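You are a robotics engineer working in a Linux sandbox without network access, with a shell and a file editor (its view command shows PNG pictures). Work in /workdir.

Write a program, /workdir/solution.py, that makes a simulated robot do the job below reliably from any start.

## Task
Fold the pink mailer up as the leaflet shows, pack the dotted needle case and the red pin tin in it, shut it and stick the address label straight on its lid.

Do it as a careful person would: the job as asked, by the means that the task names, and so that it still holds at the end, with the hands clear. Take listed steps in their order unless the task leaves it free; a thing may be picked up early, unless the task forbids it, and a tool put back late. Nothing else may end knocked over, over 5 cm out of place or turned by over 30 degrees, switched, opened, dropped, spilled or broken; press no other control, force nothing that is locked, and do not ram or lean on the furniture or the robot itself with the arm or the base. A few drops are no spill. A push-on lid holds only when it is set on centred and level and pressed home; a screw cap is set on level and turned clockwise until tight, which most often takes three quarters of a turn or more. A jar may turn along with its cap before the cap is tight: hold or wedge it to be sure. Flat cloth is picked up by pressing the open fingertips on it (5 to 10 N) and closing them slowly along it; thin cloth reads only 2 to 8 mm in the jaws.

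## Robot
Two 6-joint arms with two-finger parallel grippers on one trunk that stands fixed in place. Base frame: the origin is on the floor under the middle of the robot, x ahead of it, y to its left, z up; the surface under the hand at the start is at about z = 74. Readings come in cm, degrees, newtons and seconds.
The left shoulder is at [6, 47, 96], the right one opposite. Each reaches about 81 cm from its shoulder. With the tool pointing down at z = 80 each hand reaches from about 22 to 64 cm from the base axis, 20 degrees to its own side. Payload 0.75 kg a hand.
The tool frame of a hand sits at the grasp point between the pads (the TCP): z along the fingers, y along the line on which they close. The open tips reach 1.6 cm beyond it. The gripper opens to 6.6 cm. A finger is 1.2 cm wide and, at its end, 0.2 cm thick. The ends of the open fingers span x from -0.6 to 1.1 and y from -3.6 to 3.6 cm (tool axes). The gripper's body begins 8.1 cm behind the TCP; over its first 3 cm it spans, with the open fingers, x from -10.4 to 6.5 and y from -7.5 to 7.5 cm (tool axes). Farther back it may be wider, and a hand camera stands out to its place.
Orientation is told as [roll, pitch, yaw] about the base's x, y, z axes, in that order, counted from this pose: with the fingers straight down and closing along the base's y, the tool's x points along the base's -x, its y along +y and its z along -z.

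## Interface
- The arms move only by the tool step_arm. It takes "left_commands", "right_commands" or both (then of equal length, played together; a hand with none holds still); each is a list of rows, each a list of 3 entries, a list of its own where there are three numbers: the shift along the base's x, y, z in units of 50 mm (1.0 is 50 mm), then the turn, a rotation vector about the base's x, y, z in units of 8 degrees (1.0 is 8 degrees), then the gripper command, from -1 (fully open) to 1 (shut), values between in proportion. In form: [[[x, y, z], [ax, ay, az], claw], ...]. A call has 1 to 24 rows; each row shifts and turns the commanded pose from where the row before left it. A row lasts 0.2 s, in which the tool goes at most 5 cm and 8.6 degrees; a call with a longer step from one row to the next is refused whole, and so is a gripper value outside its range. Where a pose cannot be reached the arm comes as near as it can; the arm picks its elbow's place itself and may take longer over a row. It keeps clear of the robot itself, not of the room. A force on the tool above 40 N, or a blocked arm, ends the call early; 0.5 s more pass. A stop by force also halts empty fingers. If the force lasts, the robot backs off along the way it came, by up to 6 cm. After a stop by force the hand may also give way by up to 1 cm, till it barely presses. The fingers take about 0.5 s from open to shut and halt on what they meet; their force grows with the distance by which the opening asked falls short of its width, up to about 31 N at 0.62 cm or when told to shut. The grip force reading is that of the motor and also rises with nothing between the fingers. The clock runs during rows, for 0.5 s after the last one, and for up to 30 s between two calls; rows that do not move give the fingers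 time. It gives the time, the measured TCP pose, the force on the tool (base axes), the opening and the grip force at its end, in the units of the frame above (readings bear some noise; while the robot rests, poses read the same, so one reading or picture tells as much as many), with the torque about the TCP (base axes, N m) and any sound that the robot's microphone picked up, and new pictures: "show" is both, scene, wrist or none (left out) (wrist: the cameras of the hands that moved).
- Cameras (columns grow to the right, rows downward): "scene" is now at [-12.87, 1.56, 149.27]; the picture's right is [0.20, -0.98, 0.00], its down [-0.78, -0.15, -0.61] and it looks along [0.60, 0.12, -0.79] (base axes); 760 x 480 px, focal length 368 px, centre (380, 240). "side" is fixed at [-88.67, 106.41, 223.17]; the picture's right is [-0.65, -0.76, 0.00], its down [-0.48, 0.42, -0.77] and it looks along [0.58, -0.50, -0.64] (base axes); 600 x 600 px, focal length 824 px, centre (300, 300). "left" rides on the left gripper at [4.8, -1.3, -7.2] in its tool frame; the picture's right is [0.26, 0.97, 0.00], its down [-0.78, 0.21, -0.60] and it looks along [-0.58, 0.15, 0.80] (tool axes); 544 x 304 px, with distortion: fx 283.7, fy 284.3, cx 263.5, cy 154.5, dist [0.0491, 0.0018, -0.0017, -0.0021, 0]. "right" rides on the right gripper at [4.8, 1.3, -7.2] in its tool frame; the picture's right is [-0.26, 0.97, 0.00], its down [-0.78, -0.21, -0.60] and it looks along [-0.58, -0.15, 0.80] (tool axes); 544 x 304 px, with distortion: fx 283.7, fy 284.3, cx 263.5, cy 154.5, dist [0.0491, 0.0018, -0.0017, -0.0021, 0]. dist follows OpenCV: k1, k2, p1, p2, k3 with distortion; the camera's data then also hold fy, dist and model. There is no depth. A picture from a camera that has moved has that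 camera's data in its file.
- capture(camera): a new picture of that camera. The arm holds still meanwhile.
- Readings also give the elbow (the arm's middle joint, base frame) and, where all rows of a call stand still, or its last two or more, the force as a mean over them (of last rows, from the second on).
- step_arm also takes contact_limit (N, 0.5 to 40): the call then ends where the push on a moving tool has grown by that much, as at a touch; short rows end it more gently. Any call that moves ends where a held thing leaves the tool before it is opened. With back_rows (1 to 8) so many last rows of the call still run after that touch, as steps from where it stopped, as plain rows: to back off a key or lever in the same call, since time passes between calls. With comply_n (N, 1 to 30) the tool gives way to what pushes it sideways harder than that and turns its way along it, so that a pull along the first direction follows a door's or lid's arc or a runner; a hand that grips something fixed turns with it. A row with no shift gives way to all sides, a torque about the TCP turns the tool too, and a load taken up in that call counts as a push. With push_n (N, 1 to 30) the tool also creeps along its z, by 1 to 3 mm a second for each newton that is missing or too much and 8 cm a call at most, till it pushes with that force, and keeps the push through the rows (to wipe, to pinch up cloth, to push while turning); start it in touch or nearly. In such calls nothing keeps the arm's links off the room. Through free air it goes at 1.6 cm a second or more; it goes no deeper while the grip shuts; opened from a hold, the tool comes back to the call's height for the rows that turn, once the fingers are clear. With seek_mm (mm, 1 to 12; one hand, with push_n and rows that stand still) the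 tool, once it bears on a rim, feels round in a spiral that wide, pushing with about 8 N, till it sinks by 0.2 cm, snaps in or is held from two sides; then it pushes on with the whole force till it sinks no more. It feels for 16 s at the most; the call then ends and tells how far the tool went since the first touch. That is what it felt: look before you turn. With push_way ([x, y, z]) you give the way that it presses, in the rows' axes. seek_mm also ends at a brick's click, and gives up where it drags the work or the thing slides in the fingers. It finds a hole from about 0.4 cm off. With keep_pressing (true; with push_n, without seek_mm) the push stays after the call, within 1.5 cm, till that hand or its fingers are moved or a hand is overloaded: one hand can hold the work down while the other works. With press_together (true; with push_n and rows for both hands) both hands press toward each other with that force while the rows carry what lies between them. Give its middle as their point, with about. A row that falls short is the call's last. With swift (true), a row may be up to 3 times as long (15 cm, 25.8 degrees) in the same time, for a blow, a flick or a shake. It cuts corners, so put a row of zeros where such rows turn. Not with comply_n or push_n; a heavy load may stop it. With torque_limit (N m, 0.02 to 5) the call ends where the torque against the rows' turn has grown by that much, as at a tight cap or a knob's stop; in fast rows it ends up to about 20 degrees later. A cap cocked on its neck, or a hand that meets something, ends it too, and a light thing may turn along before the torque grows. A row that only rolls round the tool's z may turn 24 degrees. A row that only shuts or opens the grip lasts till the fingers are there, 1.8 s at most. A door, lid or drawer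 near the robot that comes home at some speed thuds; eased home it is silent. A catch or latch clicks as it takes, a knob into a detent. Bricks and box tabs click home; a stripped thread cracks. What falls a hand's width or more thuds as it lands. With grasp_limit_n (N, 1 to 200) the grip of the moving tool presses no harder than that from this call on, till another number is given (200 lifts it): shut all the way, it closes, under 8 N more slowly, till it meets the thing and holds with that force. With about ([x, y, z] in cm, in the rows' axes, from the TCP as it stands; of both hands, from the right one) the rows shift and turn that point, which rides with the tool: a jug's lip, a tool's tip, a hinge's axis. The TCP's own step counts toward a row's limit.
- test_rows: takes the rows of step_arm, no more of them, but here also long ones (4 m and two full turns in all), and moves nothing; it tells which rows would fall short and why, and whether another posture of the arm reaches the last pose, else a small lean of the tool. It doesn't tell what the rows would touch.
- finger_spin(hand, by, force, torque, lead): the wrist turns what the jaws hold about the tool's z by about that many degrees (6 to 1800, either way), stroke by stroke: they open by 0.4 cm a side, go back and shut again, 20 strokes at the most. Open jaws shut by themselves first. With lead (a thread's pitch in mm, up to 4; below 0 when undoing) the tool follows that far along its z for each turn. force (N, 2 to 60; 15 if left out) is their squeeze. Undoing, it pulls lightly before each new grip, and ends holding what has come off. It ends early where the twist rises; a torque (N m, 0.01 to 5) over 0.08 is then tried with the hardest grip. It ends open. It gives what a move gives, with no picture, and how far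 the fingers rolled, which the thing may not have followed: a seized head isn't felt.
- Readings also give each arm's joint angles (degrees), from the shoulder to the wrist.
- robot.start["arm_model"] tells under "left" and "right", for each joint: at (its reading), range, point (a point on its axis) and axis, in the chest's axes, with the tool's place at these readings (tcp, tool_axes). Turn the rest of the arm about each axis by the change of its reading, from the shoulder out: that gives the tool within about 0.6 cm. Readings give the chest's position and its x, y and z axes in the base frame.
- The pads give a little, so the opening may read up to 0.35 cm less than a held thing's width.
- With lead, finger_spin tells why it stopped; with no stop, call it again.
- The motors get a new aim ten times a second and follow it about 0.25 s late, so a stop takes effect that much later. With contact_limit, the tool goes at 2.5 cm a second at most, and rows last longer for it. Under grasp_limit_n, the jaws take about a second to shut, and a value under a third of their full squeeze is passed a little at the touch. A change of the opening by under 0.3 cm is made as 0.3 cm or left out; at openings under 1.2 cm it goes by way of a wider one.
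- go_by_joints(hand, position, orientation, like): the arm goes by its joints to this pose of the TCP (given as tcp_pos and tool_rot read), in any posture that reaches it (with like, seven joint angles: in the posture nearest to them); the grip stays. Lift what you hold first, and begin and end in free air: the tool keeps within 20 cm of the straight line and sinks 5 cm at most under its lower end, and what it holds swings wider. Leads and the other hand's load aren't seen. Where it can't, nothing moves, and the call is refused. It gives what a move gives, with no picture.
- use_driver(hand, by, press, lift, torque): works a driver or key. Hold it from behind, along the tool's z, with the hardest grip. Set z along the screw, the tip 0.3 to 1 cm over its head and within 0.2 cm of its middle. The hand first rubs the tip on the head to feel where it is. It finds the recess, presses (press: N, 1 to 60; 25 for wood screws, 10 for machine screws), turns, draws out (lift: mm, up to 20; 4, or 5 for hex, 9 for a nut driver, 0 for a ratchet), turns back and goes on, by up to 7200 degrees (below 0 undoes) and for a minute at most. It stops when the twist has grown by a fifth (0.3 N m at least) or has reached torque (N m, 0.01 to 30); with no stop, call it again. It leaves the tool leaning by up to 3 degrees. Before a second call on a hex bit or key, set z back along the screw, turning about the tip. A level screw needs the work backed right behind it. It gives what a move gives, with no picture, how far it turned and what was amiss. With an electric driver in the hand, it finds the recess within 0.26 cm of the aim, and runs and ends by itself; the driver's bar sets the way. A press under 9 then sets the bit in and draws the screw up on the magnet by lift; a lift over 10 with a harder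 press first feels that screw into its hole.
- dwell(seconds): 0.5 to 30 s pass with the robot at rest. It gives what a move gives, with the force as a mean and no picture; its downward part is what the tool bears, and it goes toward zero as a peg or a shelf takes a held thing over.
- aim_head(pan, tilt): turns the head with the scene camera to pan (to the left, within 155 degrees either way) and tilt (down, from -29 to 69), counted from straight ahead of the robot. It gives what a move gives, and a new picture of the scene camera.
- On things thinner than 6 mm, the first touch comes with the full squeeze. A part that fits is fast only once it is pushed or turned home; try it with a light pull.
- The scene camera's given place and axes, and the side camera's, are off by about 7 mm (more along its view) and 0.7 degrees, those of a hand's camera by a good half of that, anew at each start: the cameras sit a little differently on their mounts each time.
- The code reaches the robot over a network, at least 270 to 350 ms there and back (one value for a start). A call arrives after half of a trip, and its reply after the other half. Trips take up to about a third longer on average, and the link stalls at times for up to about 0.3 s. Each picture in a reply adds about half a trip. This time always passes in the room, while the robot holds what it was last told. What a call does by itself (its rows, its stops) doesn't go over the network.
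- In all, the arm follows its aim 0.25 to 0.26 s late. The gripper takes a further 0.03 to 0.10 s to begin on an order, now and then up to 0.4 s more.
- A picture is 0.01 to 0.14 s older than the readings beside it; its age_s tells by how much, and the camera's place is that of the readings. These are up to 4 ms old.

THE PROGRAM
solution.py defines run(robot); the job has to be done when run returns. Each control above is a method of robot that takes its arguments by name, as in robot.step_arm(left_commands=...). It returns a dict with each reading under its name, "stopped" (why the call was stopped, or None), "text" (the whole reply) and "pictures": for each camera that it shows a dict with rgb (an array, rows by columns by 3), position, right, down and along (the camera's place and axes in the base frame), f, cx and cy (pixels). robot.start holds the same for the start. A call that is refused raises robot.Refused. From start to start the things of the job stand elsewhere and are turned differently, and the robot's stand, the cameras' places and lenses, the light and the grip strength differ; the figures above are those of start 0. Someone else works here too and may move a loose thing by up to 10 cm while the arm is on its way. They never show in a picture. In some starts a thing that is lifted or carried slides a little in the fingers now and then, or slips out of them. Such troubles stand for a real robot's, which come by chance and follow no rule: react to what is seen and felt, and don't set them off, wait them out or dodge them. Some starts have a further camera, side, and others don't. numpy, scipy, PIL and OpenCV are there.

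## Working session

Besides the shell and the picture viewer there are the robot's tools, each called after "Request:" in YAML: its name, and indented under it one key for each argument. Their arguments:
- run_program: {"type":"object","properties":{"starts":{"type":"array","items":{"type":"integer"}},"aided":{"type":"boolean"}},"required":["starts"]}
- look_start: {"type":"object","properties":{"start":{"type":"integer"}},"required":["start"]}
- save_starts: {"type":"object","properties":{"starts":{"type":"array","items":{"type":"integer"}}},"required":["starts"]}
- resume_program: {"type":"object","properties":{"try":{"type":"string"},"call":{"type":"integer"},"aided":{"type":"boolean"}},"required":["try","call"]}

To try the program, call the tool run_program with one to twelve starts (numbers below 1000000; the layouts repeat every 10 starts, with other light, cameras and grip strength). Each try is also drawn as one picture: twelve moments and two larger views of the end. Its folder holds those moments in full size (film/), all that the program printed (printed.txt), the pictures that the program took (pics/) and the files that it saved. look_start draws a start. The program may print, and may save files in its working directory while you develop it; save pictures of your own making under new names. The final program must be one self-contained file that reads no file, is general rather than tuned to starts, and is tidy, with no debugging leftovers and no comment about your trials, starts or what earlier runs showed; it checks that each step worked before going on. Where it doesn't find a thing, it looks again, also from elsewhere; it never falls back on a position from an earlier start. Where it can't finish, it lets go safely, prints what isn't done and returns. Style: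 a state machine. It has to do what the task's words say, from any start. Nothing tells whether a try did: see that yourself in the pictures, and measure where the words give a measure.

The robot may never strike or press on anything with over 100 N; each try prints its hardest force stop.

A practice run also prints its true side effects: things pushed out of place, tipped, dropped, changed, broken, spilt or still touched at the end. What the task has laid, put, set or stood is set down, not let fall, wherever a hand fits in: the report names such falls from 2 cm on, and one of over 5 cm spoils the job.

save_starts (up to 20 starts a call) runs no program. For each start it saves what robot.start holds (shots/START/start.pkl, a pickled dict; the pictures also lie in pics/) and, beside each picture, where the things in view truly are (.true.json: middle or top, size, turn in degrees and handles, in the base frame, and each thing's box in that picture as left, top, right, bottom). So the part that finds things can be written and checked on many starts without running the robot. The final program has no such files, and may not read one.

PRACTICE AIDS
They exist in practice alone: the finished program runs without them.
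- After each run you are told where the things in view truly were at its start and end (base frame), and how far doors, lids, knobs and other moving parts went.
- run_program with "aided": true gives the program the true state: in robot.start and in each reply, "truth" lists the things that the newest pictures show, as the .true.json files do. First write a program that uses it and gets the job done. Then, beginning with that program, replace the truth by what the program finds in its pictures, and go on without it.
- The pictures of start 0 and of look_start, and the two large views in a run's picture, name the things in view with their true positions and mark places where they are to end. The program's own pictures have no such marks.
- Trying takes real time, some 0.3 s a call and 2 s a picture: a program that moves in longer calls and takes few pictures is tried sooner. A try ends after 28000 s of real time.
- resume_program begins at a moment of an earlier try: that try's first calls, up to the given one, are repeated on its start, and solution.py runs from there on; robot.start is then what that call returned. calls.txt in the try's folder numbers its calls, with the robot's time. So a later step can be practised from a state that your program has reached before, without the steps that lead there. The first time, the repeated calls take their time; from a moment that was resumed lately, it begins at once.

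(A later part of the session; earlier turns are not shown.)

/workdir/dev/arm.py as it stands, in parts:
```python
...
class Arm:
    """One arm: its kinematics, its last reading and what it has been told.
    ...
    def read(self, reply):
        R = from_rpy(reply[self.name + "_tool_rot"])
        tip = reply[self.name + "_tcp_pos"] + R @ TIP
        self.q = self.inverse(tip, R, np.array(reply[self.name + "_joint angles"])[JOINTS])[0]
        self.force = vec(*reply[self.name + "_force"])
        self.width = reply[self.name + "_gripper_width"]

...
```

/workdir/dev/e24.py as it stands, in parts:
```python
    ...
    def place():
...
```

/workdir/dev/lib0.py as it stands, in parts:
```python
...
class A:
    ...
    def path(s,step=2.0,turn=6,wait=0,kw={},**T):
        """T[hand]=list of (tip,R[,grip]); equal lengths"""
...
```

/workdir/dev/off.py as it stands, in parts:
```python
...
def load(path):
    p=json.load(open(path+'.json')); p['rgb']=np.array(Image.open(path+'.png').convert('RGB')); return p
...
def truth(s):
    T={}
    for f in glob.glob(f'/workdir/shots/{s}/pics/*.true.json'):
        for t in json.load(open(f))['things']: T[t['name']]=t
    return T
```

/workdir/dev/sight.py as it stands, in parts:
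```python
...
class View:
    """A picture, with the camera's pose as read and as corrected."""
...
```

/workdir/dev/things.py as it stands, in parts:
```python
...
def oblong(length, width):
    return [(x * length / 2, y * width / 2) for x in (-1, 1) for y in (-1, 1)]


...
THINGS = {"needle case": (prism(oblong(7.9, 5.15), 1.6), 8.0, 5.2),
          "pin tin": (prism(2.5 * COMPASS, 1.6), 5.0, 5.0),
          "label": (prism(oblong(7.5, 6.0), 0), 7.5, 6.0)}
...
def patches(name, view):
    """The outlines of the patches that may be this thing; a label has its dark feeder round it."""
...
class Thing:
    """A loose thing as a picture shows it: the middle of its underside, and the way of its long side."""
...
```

```bash
cd /workdir; ls runs/050_start2/pics | grep png | tr '\n' ' '; cat runs/050_start2/out.txt | cut -c1-200; cat dev/mont.py dev/off.py dev/o.sh dev/build.py
```

```text
000_left.png 000_right.png 000_scene.png 000_side.png 002_scene.png 003_left.png 003_right.png 004_left.png 004_right.png 006_left.png 006_right.png 007_left.png 007_right.png 009_left.png 009_right.png 018_right.png 019_right.png 020_right.png 022_right.png 023_right.png 024_right.png 026_right.png 027_right.png 028_right.png 030_left.png 030_scene.png 037_left.png 039_left.png 043_left.png 050_left.png 051_left.png 055_left.png model head 1.0 [ 33.79   1.36  75.42 -85.75]
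calibrate [np.float64(0.97), np.float64(0.94)] | ([36.1, -26.8, 82.4], -92.0, 0)
calibrate [np.float64(1.0), np.float64(0.98)] | ([36.1, -26.8, 82.4], -92.0, 0)
calibrate [np.float64(0.91), np.float64(0.91)] | ([36.1, -26.8, 82.4], -92.0, 0)
calibrate [np.float64(1.0), np.float64(1.0)] | ([36.1, -26.8, 82.4], -92.0, 0)
calibrate [np.float64(0.93), np.float64(0.94)] | ([36.1, -26.8, 82.4], -92.0, 0)
{'needle case': (array([50.33, 25.31, 74.83]), -64), 'pin tin': (array([36.36, 29.64, 74.84]), -54), 'label': (array([ 36.2 , -26.95,  82.33]), -3)}
  inspect label (array([ 36.23, -27.3 ,  82.17]), np.float64(-2.9), np.float64(0.02), np.float64(1.0)) | ([36.1, -26.8, 82.4], -92.0, 0)
  near (array([ 36.36, -27.34,  82.04]), np.float64(-2.4), np.float64(0.01), np.float64(0.67)) | ([36.1, -26.8, 82.4], -92.0, 0)
  at [-0.03 -0.    0.02] [-0.8 -1.5  1.7] | ([36.1, -26.8, 82.4], -92.0, 0)
  pinched 0.0 [-5.2 -4.  13.8] | ([36.2, -26.8, 83.0], -92.0, 0)
  peel 0.0 [ 0.9  1.5 -2.3] | ([36.1, -27.2, 83.4], -93.0, 14)
  peel 0.0 [ 0.5 -0.1 -2.1] | ([36.5, -27.0, 84.7], -93.0, 34)
  peel 0.0 [-0.3  0.4 -2.7] | ([37.1, -27.0, 87.0], -92.0, 34)
  peel 0.0 [ 0.7 -0.1 -2. ] | ([36.5, -27.1, 91.0], -93.0, 34)
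shown | ([35.3, -4.7, 87.9], -89.0, 34)
  inspect needle case (array([50.02, 25.56, 73.82]), np.float64(-63.6), np.float64(0.07), np.float64(1.0)) | ([49.6, 26.1, 75.7], 117.0, 0)
  near (array([49.97, 25.62, 73.74]), np.float64(-64.4), np.float64(0.03), np.float64(0.47)) | ([49.6, 26.1, 75.7], 117.0, 0)
  picked 5.1 [0.08 0.23 0.44] [-4.5  2.  15.4] | ([49.7, 26.1, 75.7], 117.0, 0)
up 5.1 | ([49.8, 25.9, 82.9], 116.0, 1)
  inspect pin tin (array([36.42, 29.78, 74.63]), np.float64(19.4), np.float64(0.07), np.float64(1.0)) | ([35.7, 30.5, 75.7], 91.0, 0)
  near (array([36.38, 29.77, 74.62]), np.float64(18.7), np.float64(0.01), np.float64(1.0)) | ([35.7, 30.5, 75.7], 91.0, 0)
  picked 4.83 [-0.02  0.15 -0.05] [ 1.4 -0.7  4.8] | ([35.7, 30.5, 75.7], 91.0, 0)
up 5.0 | ([35.8, 30.2, 83.7], 91.0, 2)
real 185
import sys,glob,os
from PIL import Image, ImageDraw
# usage: mont.py cols gamma [crop=l,t,r,b] [scale=s] files...
cols=int(sys.argv[1]); g=float(sys.argv[2]); crop=None; sc=1; fs=[]
for a in sys.argv[3:]:
    if a.startswith('crop='): crop=tuple(map(int,a[5:].split(',')))
    elif a.startswith('scale='): sc=float(a[6:])
    else: fs.append((a,crop,sc))
ims=[]
for f,crop,sc in fs:
    im=Image.open(f).convert('RGB')
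    if crop: im=im.crop(crop)
    if 'left' in f or 'right' in f: im=im.rotate(180)
    im=im.resize((int(im.width*sc),int(im.height*sc)),Image.LANCZOS).point(lambda v:int(255*(v/255)**g))
    ImageDraw.Draw(im).text((2,2),f.replace('runs/','').replace('pics/','').replace('.png',''),fill='yellow'); ims.append(im)
w=max(i.width for i in ims);h=max(i.height for i in ims)
W=Image.new('RGB',(w*cols,h*((len(ims)+cols-1)//cols)))
for i,im in enumerate(ims): W.paste(im,(w*(i%cols),h*(i//cols)))
W.save('tmp/a.png'); print(W.size)
# offline helpers
import sys,pickle,json,glob,time; sys.path.insert(0,'/workdir/dev')
for _f in 'geo arm model sight'.split(): exec(open(f'/workdir/dev/{_f}.py').read())
from PIL import Image
np.set_printoptions(precision=2,suppress=True,linewidth=200)
def load(path):
    p=json.load(open(path+'.json')); p['rgb']=np.array(Image.open(path+'.png').convert('RGB')); return p
def overlay(view,box,g=0.7):
    im=(255*(view.rgb/255)**g).astype(np.uint8).copy(); _,_,px,n=view.outline(box); ok=view.steps(px,n,(-2,-1,0,1,2)).max(1)>.15 if len(px) else []
    for p,o in zip(px,ok): cv2.circle(im,tuple(np.int32(p*8)),8,(0,255,0) if o else (0,0,255),-1,cv2.LINE_AA,3)
    if view.arm:
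        for y in (-3.3,3.3):
            for x in (-.5,.5): cv2.circle(im,tuple(np.int32(view.project(view.tip+view.tool@vec(x,y,0))*8)),16,(255,255,0),-1,cv2.LINE_AA,3)
        im=im[::-1,::-1].copy()
    else:
        c=np.int32(view.project(box.place)); x0=int(np.clip(c[0]-136,0,760-272)); y0=int(np.clip(c[1]-90,0,480-152)); im=cv2.resize(im[y0:y0+152,x0:x0+272],(544,304))
    return im
def sheet(ims,cols=2,f='/workdir/tmp/a.png'):
    ims=list(ims)+[0*ims[0]]*(-len(ims)%cols); Image.fromarray(np.vstack([np.hstack(ims[i:i+cols]) for i in range(0,len(ims),cols)])).save(f)
def truth(s):
    T={}
    for f in glob.glob(f'/workdir/shots/{s}/pics/*.true.json'):
        for t in json.load(open(f))['things']: T[t['name']]=t
    return T
#!/bin/bash
# newest run's outputs; G=regex of lines to drop
n=$(ls runs | tail -1 | cut -d_ -f1); for d in runs/${1:-$n}_*; do echo "== $d"; sed -e 's/np.float64//g; s/, 75\.[01]\]/]/; s/  */ /g; s/\[ /[/g' $d/out.txt | grep -v "^calibrate\|^ File\|^ *\^\|^Traceback${G:+\|$G}" | cut -c1-${W:-200}; done; date
import sys,glob,pickle,os,json
tab=json.load(open('dev/starts.json')) if os.path.exists('dev/starts.json') else {}
for f in glob.glob('shots/*/start.pkl'):
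    s=f.split('/')[1]
    if s not in tab:
        d=pickle.load(open(f,'rb')); tab[s]=[d['pictures']['scene']['f'],d['head pan, tilt'][0]]
json.dump(tab,open('dev/starts.json','w'))
import zlib,base64
src=''.join(open('dev/'+f).read()+'\n' for f in sys.argv[1:] if f.endswith('.py'))
src+='CK='+repr(base64.b64encode(zlib.compress(pickle.dumps([pickle.load(open(f,'rb')) for f in sys.argv[1:] if f.endswith('.pkl')]))))+'\n'
src+='STARTS='+repr({int(k):v for k,v in tab.items()})+'''
def which(robot):
    try: k=(robot.start['pictures']['scene']['f'],robot.start['head pan, tilt'][0])
    except Exception: return -1
    return min(STARTS,key=lambda s:abs(STARTS[s][0]-k[0])+abs(STARTS[s][1]-k[1]))
'''
open('solution.py','w').write(src); compile(src,'s','exec')
```

```bash
cd /workdir; P=runs/050_start2/pics; python3 dev/mont.py 3 0.7 $P/018_right.png $P/020_right.png $P/022_right.png $P/023_right.png $P/028_right.png $P/030_left.png $P/039_left.png $P/043_left.png $P/055_left.png
```

```text
(1632, 912)
```

View /workdir/tmp/a.png

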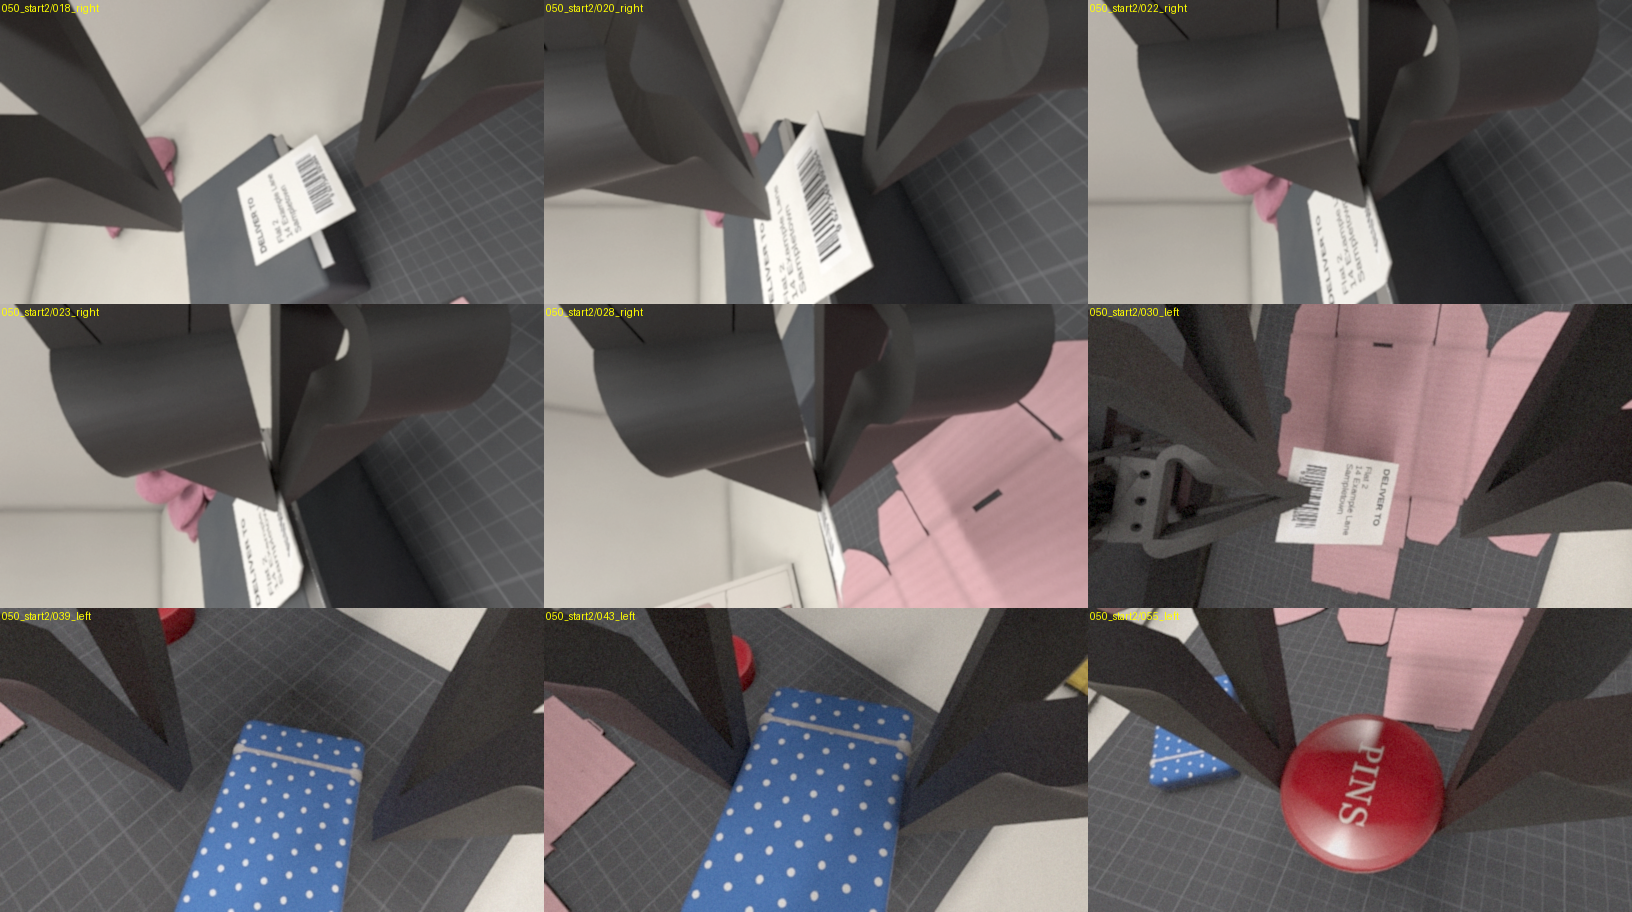

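```bash
cd /workdir; python3 - <<'E'
import json,glob
for f in glob.glob('shots/6/pics/*scene.true.json'):
    d=json.load(open(f)); print(d.keys())
    for t in d['things']:
        if 'now' not in t: print({k:v for k,v in t.items() if k!='box'})
E
ls tmp | head -50; cat dev/dry.py; cat dev/plan.py
```

```text
dict_keys(['time_s', 'things'])
{'name': 'pink mailer', 'centre': [29.6, -3.6, 75.0], 'size': [16.6, 10.3, 0.3], 'yaw': -91.0, 'tilt': 0, 'foot_top_z': [74.9, 75.2]}
{'name': 'dotted needle case', 'centre': [46.8, 23.9, 75.7], 'size': [8.0, 5.2, 1.6], 'yaw': -99.0, 'tilt': 0, 'foot_top_z': [74.9, 76.5]}
{'name': 'pink mailer inside', 'top': [30.0, -3.6, 75.2], 'size': [12.2, 7.6], 'yaw': -91.0}
{'name': 'red pin tin', 'centre': [29.1, 20.5, 75.7], 'size': [5.0, 5.0, 1.6], 'yaw': -108.0, 'tilt': 0, 'foot_top_z': [74.9, 76.5]}
{'name': 'address label', 'centre': [36.5, -32.8, 82.4], 'size': [6.0, 7.5, 0.0], 'yaw': -91.0, 'tilt': 0, 'foot_top_z': [82.4, 82.5]}
{'name': 'black project board', 'centre': [36.6, -3.7, 74.4], 'size': [72.0, 37.0, 0.9], 'yaw': -91.0, 'tilt': 0, 'foot_top_z': [74.0, 74.9]}
a.png
b.png
bundle.pkl
d1
d2
dry.txt
fit1.py
fit2.py
fit3.py
id.pkl
m0.png
m1.png
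o0.txt
o1.txt
o2.txt
p1.py
p10.py
p1b.txt
p1f.txt
p2.py
p3.py
p4.py
p5.py
p6.py
p7.py
p8.py
p9.py
t.py
t1.py
t2.py
t3.py
x.py
# dry run: python3 dev/dry.py start  (uses solution.py; perfect robot, belief = expectation)
import sys,pickle,json,glob,numpy as np
from scipy.spatial import cKDTree
from scipy import ndimage
G={}; exec(open('/workdir/solution.py').read(),G); globals().update({k:v for k,v in G.items() if not k.startswith('__')})
np.set_printoptions(precision=1,suppress=True,linewidth=200)
def truth(s):
    T={}
    for k in (s%10,s%10+10):
        for f in glob.glob(f'/workdir/shots/{k}/pics/*.true.json'):
            for t in json.load(open(f))['things']: T[t['name']]=t
    return T
def dense(width,side):
    P=[];K=[]
    def box(k,xs,ys,ds):
        for x in xs:
            for y in ys:
                for d in ds: P.append((x,y,-d)); K.append(k)
    L=lambda a,b:np.linspace(a,b,int(abs(b-a)/.7)+2)
    for d in np.arange(0,9.6,.5):
        for s in (-1,1): box('tip' if d<3.1 else 'finger',L(-min(.6+.42*d,3.5),min(.6+.15*d,1.7)),s*(width/2+L(0,min(.2+.25*d,2.2))),[d])
    box('rail',L(-3,2.3),L(-7.5,7.5),[9.7,10.8,12])
    box('cube',L(3.7,6.2),L(-1.1,1.1)-1.3*side,[8.3,9.3,10.3])
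    for x,d in ((-10.6,12.3),(-9.6,11.9),(-8.7,11.5),(-7.7,12.4),(-6.7,13.4),(-10.2,13.4),(-9.7,14.5),(-7.8,15),(-6,15.5),(-4.7,14)): box('d405',[x],L(-2.3,2.3),[d])
    for a in range(0,360,30): box('wrist',[3.3*cos(a)],[3.3*sin(a)],L(13,24))
    return np.array(P),np.array(K)
DT=[ndimage.distance_transform_edt(np.pad(CHART!=k,300,constant_values=True))/20 for k in range(len(NAMES))]
def to_panels(box,P):
    out=[]
    for k,n in enumerate(NAMES):
        R,t=box.frames[n]; l=(P-t)@R
        r=np.clip(((l[:,1]+12)*20+300.5).astype(int),0,1359); c=np.clip(((l[:,0]+21)*20+300.5).astype(int),0,1439)
        out.append(np.hypot(DT[k][r,c],l[:,2])-SKIN)
    return np.array(out)
def to_box(P,lo,hi): return np.linalg.norm(np.maximum(np.maximum(lo-P,P-hi),0),axis=1)
class Dry:
    class Refused(Exception): pass
    def __init__(s,n):
        s.start=pickle.load(open(f'/workdir/shots/{n}/start.pkl','rb')); s.T=truth(n); s.t=0; s.calls=0
        s.arms={h:Arm(h,s.start) for h in HANDS}; s.cmd={h:a.tcp(a.q) for h,a in s.arms.items()}; s.w={h:6.6 for h in HANDS}
    def reply(s,dt):
        s.t+=dt+.9; s.calls+=1; s.w={h:max(w,.2) for h,w in s.w.items()}; r=dict(t=s.t,stopped=None,text='',pictures={})
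        for h,a in s.arms.items():
            p,R=a.tcp(a.q); M=R@DOWN.T; q=np.zeros(7); q[JOINTS]=a.q
            r.update({h+'_tcp_pos':p,h+'_tool_rot':np.degrees([np.arctan2(M[2,1],M[2,2]),-np.arcsin(M[2,0]),np.arctan2(M[1,0],M[0,0])]),h+'_joint angles':q,h+'_force':[0,0,0],h+'_gripper_width':s.w[h],h+'_gripper_force':0})
        return r
    def step_arm(s,**k):
        for h,a in s.arms.items():
            rows=k.get(h+'_commands',[]); assert len(rows)<=24
            for sh,tw,g in rows:
                assert np.linalg.norm(sh)<=1 and np.linalg.norm(tw)*8<=8.6 and abs(g)<=1,(sh,tw,g)
                p,R=s.cmd[h]; s.cmd[h]=p,R=p+5*np.array(sh),turn(8*np.array(tw))@R; a.q=a.inverse(p+R@TIP,R,a.q)[0]; s.w[h]=(1-g)/2*6.6 if k.get('grasp_limit_n')!=6 else 5.3
        return s.reply(.2*max(len(k.get(h+'_commands',[])) for h in HANDS))
    def dwell(s,seconds): return s.reply(seconds)
    def __getattr__(s,n): return lambda **k:s.reply(.5)
LAST=[None]; _bent=Mailer.bent; _way=Way.__init__; _move=Body.move
def bent(self,a): LAST[0]=_bent(self,a); return LAST[0]
def way(self,*a,**k): _way(self,*a,**k); self.shape,LAST[0]=LAST[0],None
Mailer.bent=bent; Way.__init__=way
LIM=float(sys.argv[2]) if len(sys.argv)>2 else .6
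def move(self,paths,step=3.0,swing=6.0,**k):
    worst={}; f=sys._getframe(1)
    while f.f_code.co_name in('go','travel','touch','approach','leave','hold','press'): f=f.f_back
    def low(key,v,info=''):
        if v<worst.get(key,(1e9,))[0]: worst[key]=(v,info)
    lab=self.robot.T['address label']['centre']; save={a:(a.goal,a.grip,a.push) for a in self.arms}; box=self.box
    for i in range(max(len(w) for w in paths.values())):
        leg={a:w[i:i+1] for a,w in paths.items()}; shapes=[w[0].shape for w in leg.values() if w and w[0].shape is not None]
        if shapes: box=shapes[0]
        rows=self.spread(leg,1.5,6); n=len(next(iter(rows.values())))
        for j in range(n):
            for a in rows:
                tip,R,a.grip,a.push=rows[a][j]; q0=a.goal; a.goal,miss=a.solve(tip,R,a.goal); h=a.name[0]
                low(h+' reach',LIM+.05-miss,f'@{i}'); low(h+' q5',abs(a.goal[4])/20,f'{a.goal} @{i}'); low(h+' limit',np.abs(a.goal[:,None]-a.limits).min()/5,f'{a.goal} @{i}')
            if shapes and j<n-1: continue
            P={}
            for a in self.arms:
                p,K=dense((1-a.grip)/2*6.6,a.side); tip,R=a.aimed; P[a]=p=tip+p@R.T; h=a.name[0]; m=K!='tip'
                if a not in rows and not shapes: continue
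                d=to_panels(box,p[m]); k0,k1=np.unravel_index(d.argmin(),d.shape); low(f'{h} {K[m][k1]}-{NAMES[k0]}',d.min(),f'@{i}')
                low(h+' table',(p[m,2]-box.place[2]+SKIN).min(),f'{K[m][p[m,2].argmin()]}@{i}'); low(h+' tips-table',(p[:,2]-box.place[2]+SKIN).min()+LIM+.15,f'@{i}')
                d=to_box(p[m],vec(lab[0]-1.5,lab[1]-6,0),vec(lab[0]+10.5,lab[1]+6,82.4)); low(h+' feeder',d.min()-.7,f'{K[m][d.argmin()]}@{i}')
                d=to_box(p,vec(-20,-60,70),vec(18,60,83.3)); low(h+' plate',d.min()-.7,f'{K[d.argmin()]}@{i}')
            low('hands',cKDTree(P[self.left]).query(P[self.right])[0].min()-1,f'@{i}')
    for a in self.arms: a.goal,a.grip,a.push=save[a]
    bad=[f'{k} {v:.1f} {i}' for k,(v,i) in worst.items() if v<LIM]
    if bad: print(f'    [{f.f_code.co_name}:{f.f_lineno}]','; '.join(bad))
    LAST[0]=None
    return _move(self,paths,step,swing,**k)
Body.move=move
class V0:
    arm=None
Base.view=lambda s,n:V0()
def observe(self,*a,**k): return 1.0
Belief.observe=observe
def search(self,view,span=0):
    if not getattr(self,'seen',0): m=ROBOT.T['pink mailer']; self.state[POSE]=*m['centre'][:2],75.04,m['yaw']; self.seen=1
    return 1.0
Belief.search=search
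for n in sys.argv[1].split(','):
    print('== start',n); ROBOT=Dry(int(n)); G['DRY']=ROBOT; G['dry_main'](ROBOT); print('sim time',round(ROBOT.t),'calls',ROBOT.calls)
# offline attitude search helpers
import sys; sys.argv=sys.argv[:1]+['']+sys.argv[1:]; ARGS=sys.argv[2:]; sys.argv=sys.argv[:2]
src=open('/workdir/dev/dry.py').read().split('class Dry:')[0]; exec(src)
START=pickle.load(open('/workdir/shots/7/start.pkl','rb')); ARM={-1:Arm('left',START),1:Arm('right',START)}
def stance(box,s,out,ahead,roll):
    return leaning(box.way(s*np.tan(np.radians(out)),-np.tan(np.radians(ahead)),1),box.way(-s*sin(roll),cos(roll),0))
def mk(x,y,ang,yaw=-90): return Mailer((x,y,75.04),yaw,[ang.get(n,0) for n in CREASES])
HULL={}
def pts(s,tip,R,w):
    k=(s,round(w,1))
    if k not in HULL: HULL[k]=dense(w,-s)
    p,K=HULL[k]; return tip+p@R.T,K,-p[:,2]
def score(s,seq,other=None,work=(),face=24.5,free=3.1,places=((35.5,4.5),(36.5,-3)),detail=False):
    """seq: [(shape at origin 35.5,0, tip, R, width)]"""
    w={}
    def low(k,v): w[k]=min(w.get(k,99),float(v))
    tree=cKDTree(other) if other is not None else None; wk=[NAMES.index(n) for n in work]; rest=[i for i in range(len(NAMES)) if i not in wk]
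    for i,(box,tip,R,wd) in enumerate(seq):
        P,K,d=pts(s,tip,R,wd); D=to_panels(box,P)
        m=D[rest][:,d>.4]+np.maximum(0,1.2-.4*d[d>.4]); a,b=np.unravel_index(m.argmin(),m.shape); low(f'{K[d>.4][b]}-{NAMES[rest[a]]}',m.min())
        if wk: low('work',(D[wk][:,d>free]).min()+.6)
        low('table',P[d>3,2].min()-75)
        if s>0: low('feeder',to_box(P,vec(30,-60,0),vec(60,-face,82.4)).min()-.3)
        low('plate',to_box(P,vec(-20,-60,70),vec(18,60,83.3)).min()-.3)
        if tree: low('hands',tree.query(P)[0].min()-.5)
    arm=ARM[s]
    for x,y in places:
        sh=vec(x-35.5,y,0); q=None
        for box,tip,R,wd in seq:
            q,miss=arm.posture(tip+sh,R) if q is None else arm.solve(tip+sh,R,q)
            low("q5",q[4]/22-min(miss,3)); low("limit",np.abs(q[:,None]-arm.limits).min()/10-min(miss,3))
    v=np.array(list(w.values())); sc=-np.log(np.exp(-3*np.minimum(v,3)).sum())/3
    return (sc,{k:round(x,1) for k,x in sorted(w.items(),key=lambda kv:kv[1])[:6]}) if detail else sc
def climb(f,x0,step,n=250,seed=0):
    rng=np.random.default_rng(seed); x=np.array(x0,float); best=f(x); step=np.array(step,float)
    for k in range(n):
        y=x+step*rng.normal(size=len(x))*(rng.random(len(x))<.45)*(1-.8*k/n); v=f(y)
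        if v>best: x,best=y,v
    return x,best
```

```bash
cd /workdir; ls -la tmp/*.png pics | head -30; ls runs/002_start2/pics | grep png | tr '\n' ' '; ls runs/003_start2/pics | grep png | tr '\n' ' '; cat dev/e1.py | head -30
```

```text
-rw-r--r-- 1 agent agent 1877976 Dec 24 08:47 tmp/a.png
-rw-r--r-- 1 agent agent 1399295 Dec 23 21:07 tmp/b.png
-rw-r--r-- 1 agent agent 2963972 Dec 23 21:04 tmp/m0.png
-rw-r--r-- 1 agent agent 2890463 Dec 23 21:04 tmp/m1.png

pics:
total 8
drwxr-xr-x 2 agent agent 4096 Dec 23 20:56 .
drwxr-xr-x 8 agent agent 4096 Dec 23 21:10 ..
000_left.png 000_right.png 000_scene.png 000_side.png 002_scene.png 003_left.png 004_left.png 006_left.png 007_left.png 008_left.png 010_left.png 010_scene.png 011_left.png 011_right.png 011_scene.png 012_right.png 013_right.png 000_left.png 000_right.png 000_scene.png 000_side.png 002_scene.png 003_left.png 004_left.png 005_left.png 007_left.png 009_left.png 009_scene.png 010_right.png 010_scene.png 011_left.png 013_left.png 016_left.png 055_scene.png def main(a):
    c,u,v=a.frame()
    a.path(left=[(V(32,35,100),R0)],right=[(V(32,-35,100),R0)],step=3)
    a.take(a.r.aim_head(pan=0,tilt=55))
    for t in a.T.values(): print(t)
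    # pictures of the blank from above
    Rl=rpy2R([0,35,0])
    for p in [(26,8,95),(34,8,95),(26,-2,92),(36,4,90)]:
        a.go('left',V(*p),Rl,g=1,show='wrist',step=3); a.say('left')
    # look at the right hand
    a.path(left=[(V(30,16,98),rpy2R([0,0,0])@np.eye(3),-1)],right=[(V(32,-12,92),R0,1)],step=3)
    a.go('left',V(32,10,88),aim([0,-0.7,-0.7],[0,0.7,-0.7]),show='both'); a.say('left'); a.say('right')
    a.go('right',None,rpy2R([0,0,90]),show='both'); a.cap('left')
    a.go('right',None,None,g=-1,wait=3); a.cap('left')
    a.go('right',None,R0,g=-1,wait=3); a.cap('left')
    a.path(left=[(V(30,25,98),R0,1)],right=[(V(32,-12,92),R0,1)],step=3)
    # stiffness
    a.go('right',c+4*u+3*Z,R0); a.say('right')
    for k in range(16):
        a.by('right',[0,0,-0.4],wait=2); a.say('right')
    a.state()
    for k in range(6):
        a.by('right',[0,0,0.4],wait=2); a.say('right')
    for k in range(6):
        a.by('right',[0,-0.5,0],wait=2); a.say('right'); a.state()
    a.cap(); a.state()
```

View /workdir/start0/pics/000_scene.png

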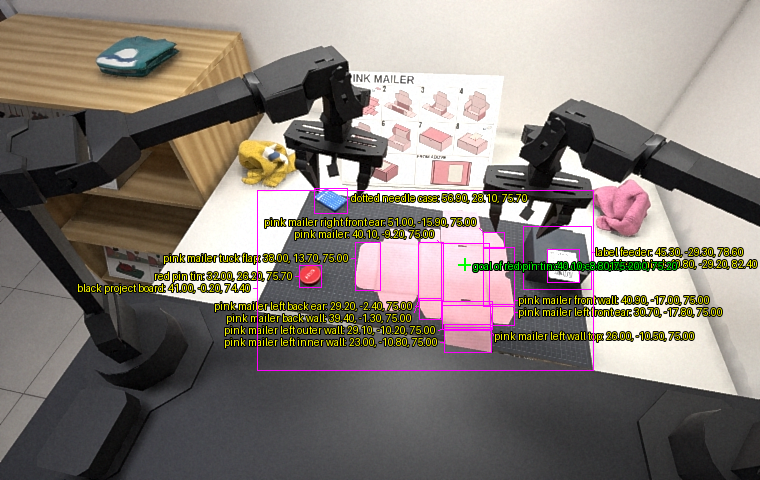

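```bash
cd /workdir; for s in 0 1 2 3 4 5 6 7 8 9; do ls runs/*_start*$s/pics/002_scene.png 2>/dev/null | tail -1; done > tmp/fl.txt; cat tmp/fl.txt; python3 dev/mont.py 3 1.6 crop=290,40,520,220 scale=2.3 $(cat tmp/fl.txt)
```

```text
runs/028_start0/pics/002_scene.png
runs/031_start1/pics/002_scene.png
runs/050_start2/pics/002_scene.png
runs/028_start3/pics/002_scene.png
runs/050_start4/pics/002_scene.png
runs/050_start5/pics/002_scene.png
runs/032_start6/pics/002_scene.png
runs/032_start7/pics/002_scene.png
runs/027_start9/pics/002_scene.png
(1587, 1239)
```

View /workdir/tmp/a.png

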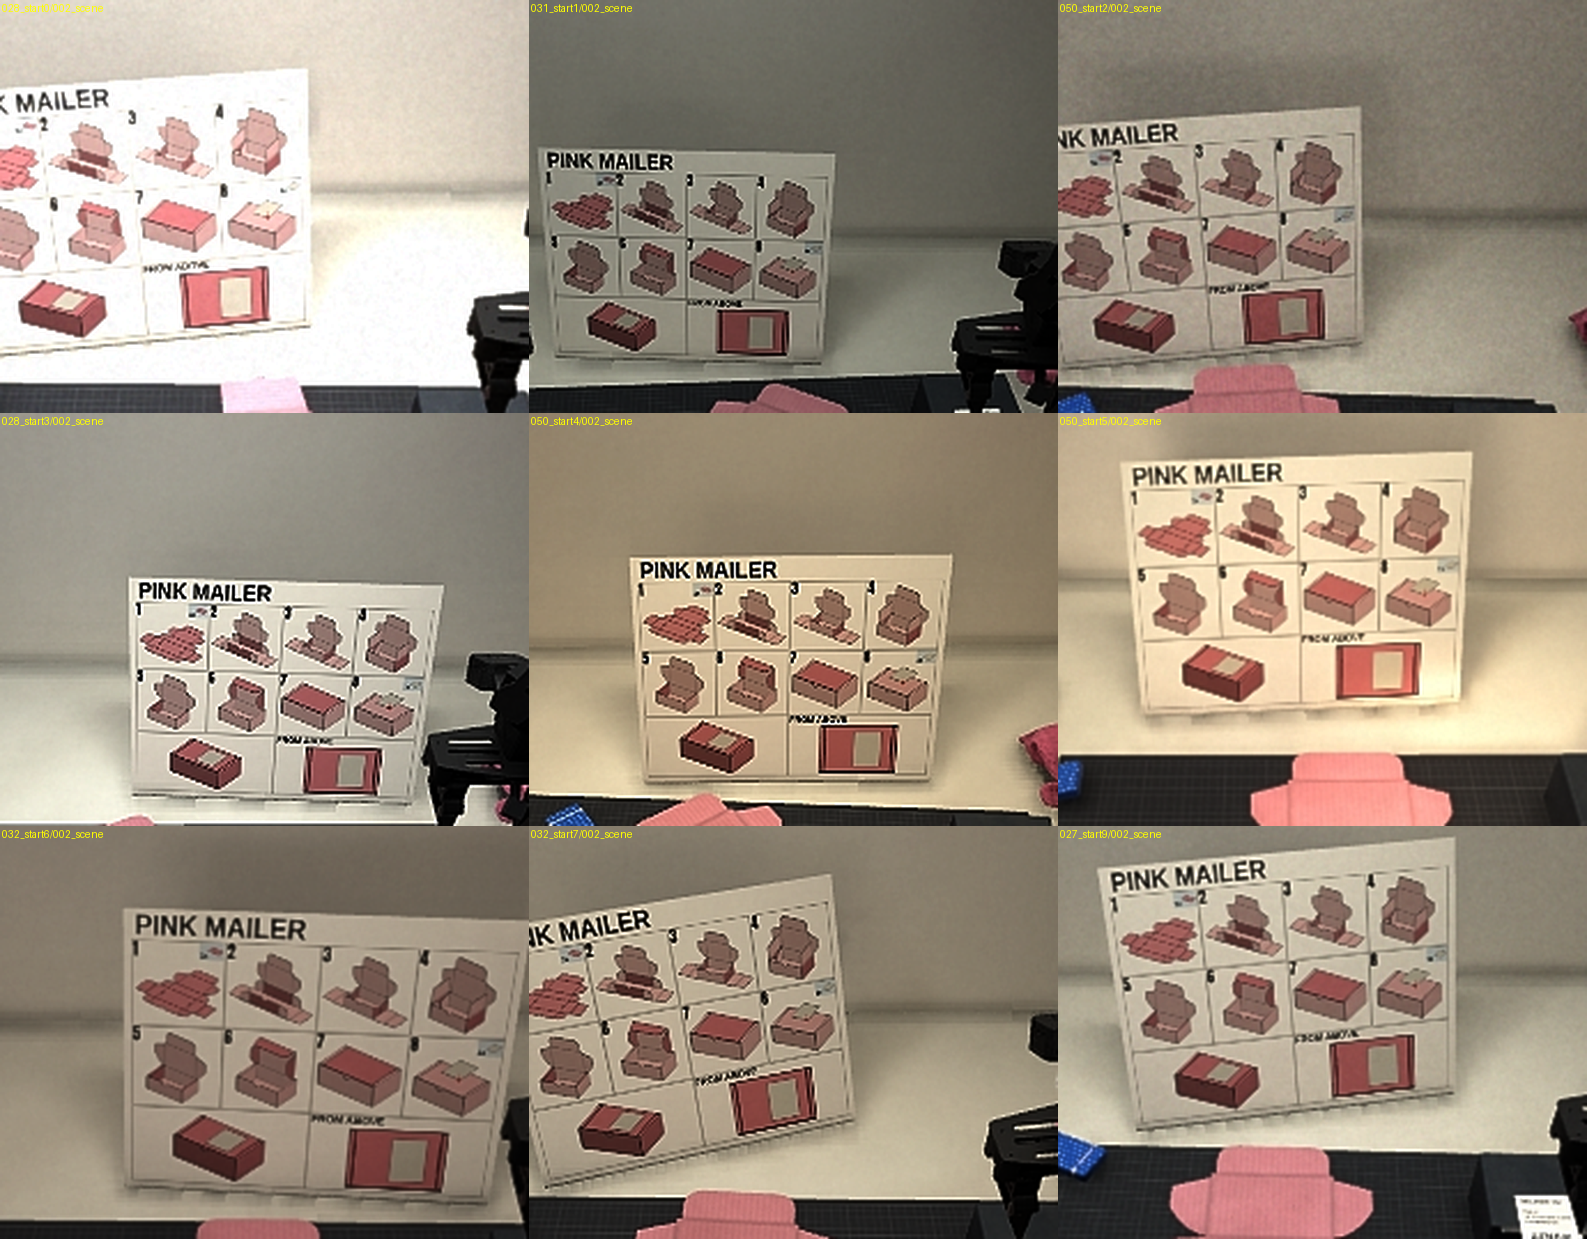

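```bash
cd /workdir; cat > tmp/t4.py <<'E'
# fit the case's model size from run 050 pictures
import sys; sys.path.insert(0,'/workdir/dev')
exec(open('/workdir/dev/off.py').read()); exec(open('/workdir/dev/things.py').read())
import itertools
data=[]
for s in range(20):
    T=truth(s)
    if 'dotted needle case' in T: t=T['dotted needle case']; u=T['red pin tin']; print(s,t['centre'],t['yaw'],t['tilt'],u['centre'],u['tilt'],T['address label']['yaw'], T.get('label feeder',{}).get('centre'))
E
python3 tmp/t4.py | head -10; P=runs/050_start2/pics; python3 dev/mont.py 3 0.7 $P/037_left.png runs/050_start4/pics/03[5-9]_left.png runs/050_start5/pics/03[5-9]_left.png
```

```text
0 [56.9, 28.1, 75.7] 62.0 0 [32.0, 26.2, 75.7] 0 -91.0 [45.3, -29.3, 78.6]
1 [48.3, 31.8, 75.7] -90.0 0 [29.6, 24.2, 75.7] 0 -87.0 None
2 [49.6, 26.1, 75.7] 117.0 0 [35.7, 30.5, 75.7] 0 -92.0 [40.6, -27.0, 78.6]
3 [49.7, 36.8, 75.7] 57.0 0 [36.6, 40.0, 75.3] 12 -90.0 None
4 [50.6, 22.1, 75.7] 36.0 0 [29.9, 30.0, 75.7] 0 -93.0 None
5 [58.7, 27.3, 75.7] 93.0 13 [42.6, 28.8, 75.3] 13 -90.0 None
6 [46.8, 23.9, 75.7] -99.0 0 [29.1, 20.5, 75.7] 0 -91.0 None
7 [54.7, 28.7, 75.7] 35.0 0 [31.1, 30.2, 75.7] 0 -91.0 None
8 [50.4, 23.7, 75.7] -48.0 0 [28.3, 17.2, 75.7] 0 -90.0 None
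9 [63.4, 25.4, 75.7] -116.0 0 [31.4, 24.9, 75.7] 0 -92.0 None
(1632, 608)
```

```bash
cd /workdir; cat > tmp/t4.py <<'E'
import sys; sys.path.insert(0,'/workdir/dev')
exec(open('/workdir/dev/off.py').read()); exec(open('/workdir/dev/things.py').read())
V=[]
for s in (2,4,5):
    st=pickle.load(open(f'/workdir/shots/{s}/start.pkl','rb')); arm=Arm('left',st)
    for f in sorted(glob.glob(f'/workdir/runs/050_start{s}/pics/0[3-5]?_left.png')):
        v=View('left',load(f[:-4]),arm)
        for n in ('needle case','pin tin'):
            o=list(patches(n,v))
            if o and v.place[1]>10 and max(cv2.contourArea(np.float32(x)) for x in o)>4000: V.append((f[-24:],n,v,o))
def lay(*rows): return np.array([(x,y,z) for l,w,z in rows for x,y in oblong(l,w)])
for label,m in (('old',THINGS['needle case'][0]),('a',lay((7.9,5.1,0.1),(7.9,5.1,.8),(7.3,4.5,1.45))),('b',lay((7.8,4.9,0),(7.8,4.9,1.4))),('c',lay((7.9,5.0,0),(7.9,5.0,1.2))),('d',lay((7.6,4.8,0),(7.6,4.8,1.5)))):
    THINGS['needle case']=(m,8,5.2); print(label)
    for f,n,v,o in V:
        if n=='pin tin' and label!='old': continue
        t=min((Thing(n,v,x,74.9,.5) for x in o),key=lambda t:t.misfit); print('  ',f,n,t.place,round(t.yaw,1),round(t.misfit,3),round(t.whole,2),v.place)
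E
python3 tmp/t4.py
```

```text
old
   start2/pics/037_left.png needle case [48.99 26.96 74.04] -64.5 0.067 1.0 [54.24 22.44 93.13]
   start2/pics/039_left.png needle case [49.16 26.43 74.03] -65.1 0.036 0.47 [51.69 24.26 86.14]
   start2/pics/043_left.png needle case [47.16 28.2  74.9 ] 24.9 inf 0.44 [52.12 24.19 91.32]
   start2/pics/051_left.png pin tin [36.13 31.25 75.18] 18.6 0.016 1.0 [35.12 33.4  87.73]
   start2/pics/055_left.png pin tin [37.46 28.35 74.9 ] 25.5 inf 0.72 [35.2  33.23 93.13]
   start4/pics/037_left.png needle case [50.5  21.35 74.18] 32.9 0.056 1.0 [53.17 26.8  93.81]
   start4/pics/039_left.png needle case [50.52 21.32 74.41] 33.1 0.041 0.56 [51.59 24.2  86.4 ]
   start4/pics/043_left.png needle case [49.39 18.64 74.9 ] 33.5 inf 0.58 [51.83 23.91 91.74]
   start4/pics/049_left.png pin tin [29.98 29.45 75.  ] -4.4 0.029 1.0 [28.46 32.63 87.2 ]
   start4/pics/053_left.png pin tin [31.79 25.68 74.9 ] 26.0 inf 0.78 [28.54 32.39 92.7 ]
   start5/pics/036_left.png needle case [58.24 26.86 72.73] 89.5 0.118 1.0 [62.02 22.35 93.57]
   start5/pics/038_left.png needle case [58.63 26.78 73.04] -88.4 0.041 0.44 [59.92 25.04 86.41]
   start5/pics/042_left.png needle case [57.32 31.56 75.02] -1.1 0.046 0.44 [60.12 25.06 91.56]
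   start5/pics/042_left.png pin tin [42.57 28.31 74.97] -12.5 0.037 0.22 [60.12 25.06 91.56]
   start5/pics/049_left.png pin tin [42.22 29.57 74.13] -22.1 0.054 1.0 [40.51 33.42 94.92]
   start5/pics/050_left.png pin tin [42.56 29.76 74.27] -5.0 0.033 1.0 [41.88 31.98 87.25]
   start5/pics/054_left.png needle case [57.88 28.36 74.75] -80.3 0.074 0.25 [41.94 31.88 92.52]
   start5/pics/054_left.png pin tin [43.83 27.1  74.9 ] 29.0 inf 0.86 [41.94 31.88 92.52]
a
   start2/pics/037_left.png needle case [49.05 26.91 74.89] -64.4 0.052 1.0 [54.24 22.44 93.13]
   start2/pics/039_left.png needle case [49.32 26.23 75.07] -64.7 0.019 0.47 [51.69 24.26 86.14]
   start2/pics/043_left.png needle case [47.15 28.21 74.9 ] 24.9 inf 0.44 [52.12 24.19 91.32]
   start4/pics/037_left.png needle case [50.51 21.38 74.97] 33.4 0.045 1.0 [53.17 26.8  93.81]
   start4/pics/039_left.png needle case [50.58 21.4  75.29] 33.3 0.035 0.56 [51.59 24.2  86.4 ]
   start4/pics/043_left.png needle case [49.39 18.64 74.9 ] 33.5 inf 0.58 [51.83 23.91 91.74]
   start5/pics/036_left.png needle case [58.28 26.84 73.57] 89.8 0.11 1.0 [62.02 22.35 93.57]
   start5/pics/038_left.png needle case [58.64 26.73 73.95] -88.5 0.032 0.44 [59.92 25.04 86.41]
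   start5/pics/042_left.png needle case [57.34 31.53 75.82] 0.2 0.047 0.44 [60.12 25.06 91.56]
   start5/pics/054_left.png needle case [57.78 28.36 74.75] -80.3 0.074 0.25 [41.94 31.88 92.52]
b
   start2/pics/037_left.png needle case [49.1  26.86 74.59] -64.6 0.058 1.0 [54.24 22.44 93.13]
   start2/pics/039_left.png needle case [49.33 26.21 74.72] -65.1 0.031 0.47 [51.69 24.26 86.14]
   start2/pics/043_left.png needle case [47.13 28.23 74.9 ] 24.9 inf 0.44 [52.12 24.19 91.32]
   start4/pics/037_left.png needle case [50.55 21.45 74.68] 33.2 0.053 1.0 [53.17 26.8  93.81]
   start4/pics/039_left.png needle case [50.62 21.48 75.  ] 33.3 0.042 0.56 [51.59 24.2  86.4 ]
   start4/pics/043_left.png needle case [49.38 18.61 74.9 ] 33.5 inf 0.58 [51.83 23.91 91.74]
   start5/pics/036_left.png needle case [58.34 26.76 73.33] 89.4 0.125 1.0 [62.02 22.35 93.57]
   start5/pics/038_left.png needle case [58.7  26.56 73.8 ] -88.4 0.034 0.44 [59.92 25.04 86.41]
   start5/pics/042_left.png needle case [57.35 31.6  75.37] -1.1 0.048 0.44 [60.12 25.06 91.56]
   start5/pics/054_left.png needle case [57.74 28.4  74.76] -80.2 0.07 0.25 [41.94 31.88 92.52]
c
   start2/pics/037_left.png needle case [49.05 26.91 74.57] -64.5 0.056 1.0 [54.24 22.44 93.13]
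   start2/pics/039_left.png needle case [49.27 26.28 74.71] -65.1 0.031 0.47 [51.69 24.26 86.14]
   start2/pics/043_left.png needle case [47.09 28.25 74.9 ] 24.9 inf 0.44 [52.12 24.19 91.32]
   start4/pics/037_left.png needle case [50.52 21.39 74.66] 33.3 0.051 1.0 [53.17 26.8  93.81]
   start4/pics/039_left.png needle case [50.5  21.26 74.87] 31.8 0.038 0.56 [51.59 24.2  86.4 ]
   start4/pics/043_left.png needle case [49.36 18.58 74.9 ] 33.5 inf 0.58 [51.83 23.91 91.74]
   start5/pics/036_left.png needle case [58.29 26.82 73.26] 89.5 0.123 1.0 [62.02 22.35 93.57]
   start5/pics/038_left.png needle case [58.67 26.62 73.78] -88.4 0.035 0.44 [59.92 25.04 86.41]
   start5/pics/042_left.png needle case [57.31 31.67 75.38] -1.1 0.048 0.44 [60.12 25.06 91.56]
   start5/pics/054_left.png needle case [57.8  28.36 74.75] -80.2 0.072 0.25 [41.94 31.88 92.52]
d
   start2/pics/037_left.png needle case [49.21 26.77 74.84] -64.6 0.058 1.0 [54.24 22.44 93.13]
   start2/pics/039_left.png needle case [49.37 26.2  74.82] -65.1 0.031 0.47 [51.69 24.26 86.14]
   start2/pics/043_left.png needle case [47.14 28.21 74.9 ] 24.9 inf 0.44 [52.12 24.19 91.32]
   start4/pics/037_left.png needle case [50.61 21.56 74.94] 33.2 0.052 1.0 [53.17 26.8  93.81]
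   start4/pics/039_left.png needle case [50.54 21.38 74.91] 31.9 0.037 0.56 [51.59 24.2  86.4 ]
   start4/pics/043_left.png needle case [49.38 18.63 74.9 ] 33.5 inf 0.58 [51.83 23.91 91.74]
   start5/pics/036_left.png needle case [58.42 26.66 73.69] 89.4 0.12 1.0 [62.02 22.35 93.57]
   start5/pics/038_left.png needle case [58.72 26.55 73.93] -88.4 0.033 0.44 [59.92 25.04 86.41]
   start5/pics/042_left.png needle case [57.42 31.43 75.64] -1.1 0.049 0.44 [60.12 25.06 91.56]
   start5/pics/054_left.png needle case [57.67 28.49 74.76] -80.2 0.068 0.25 [41.94 31.88 92.52]
```

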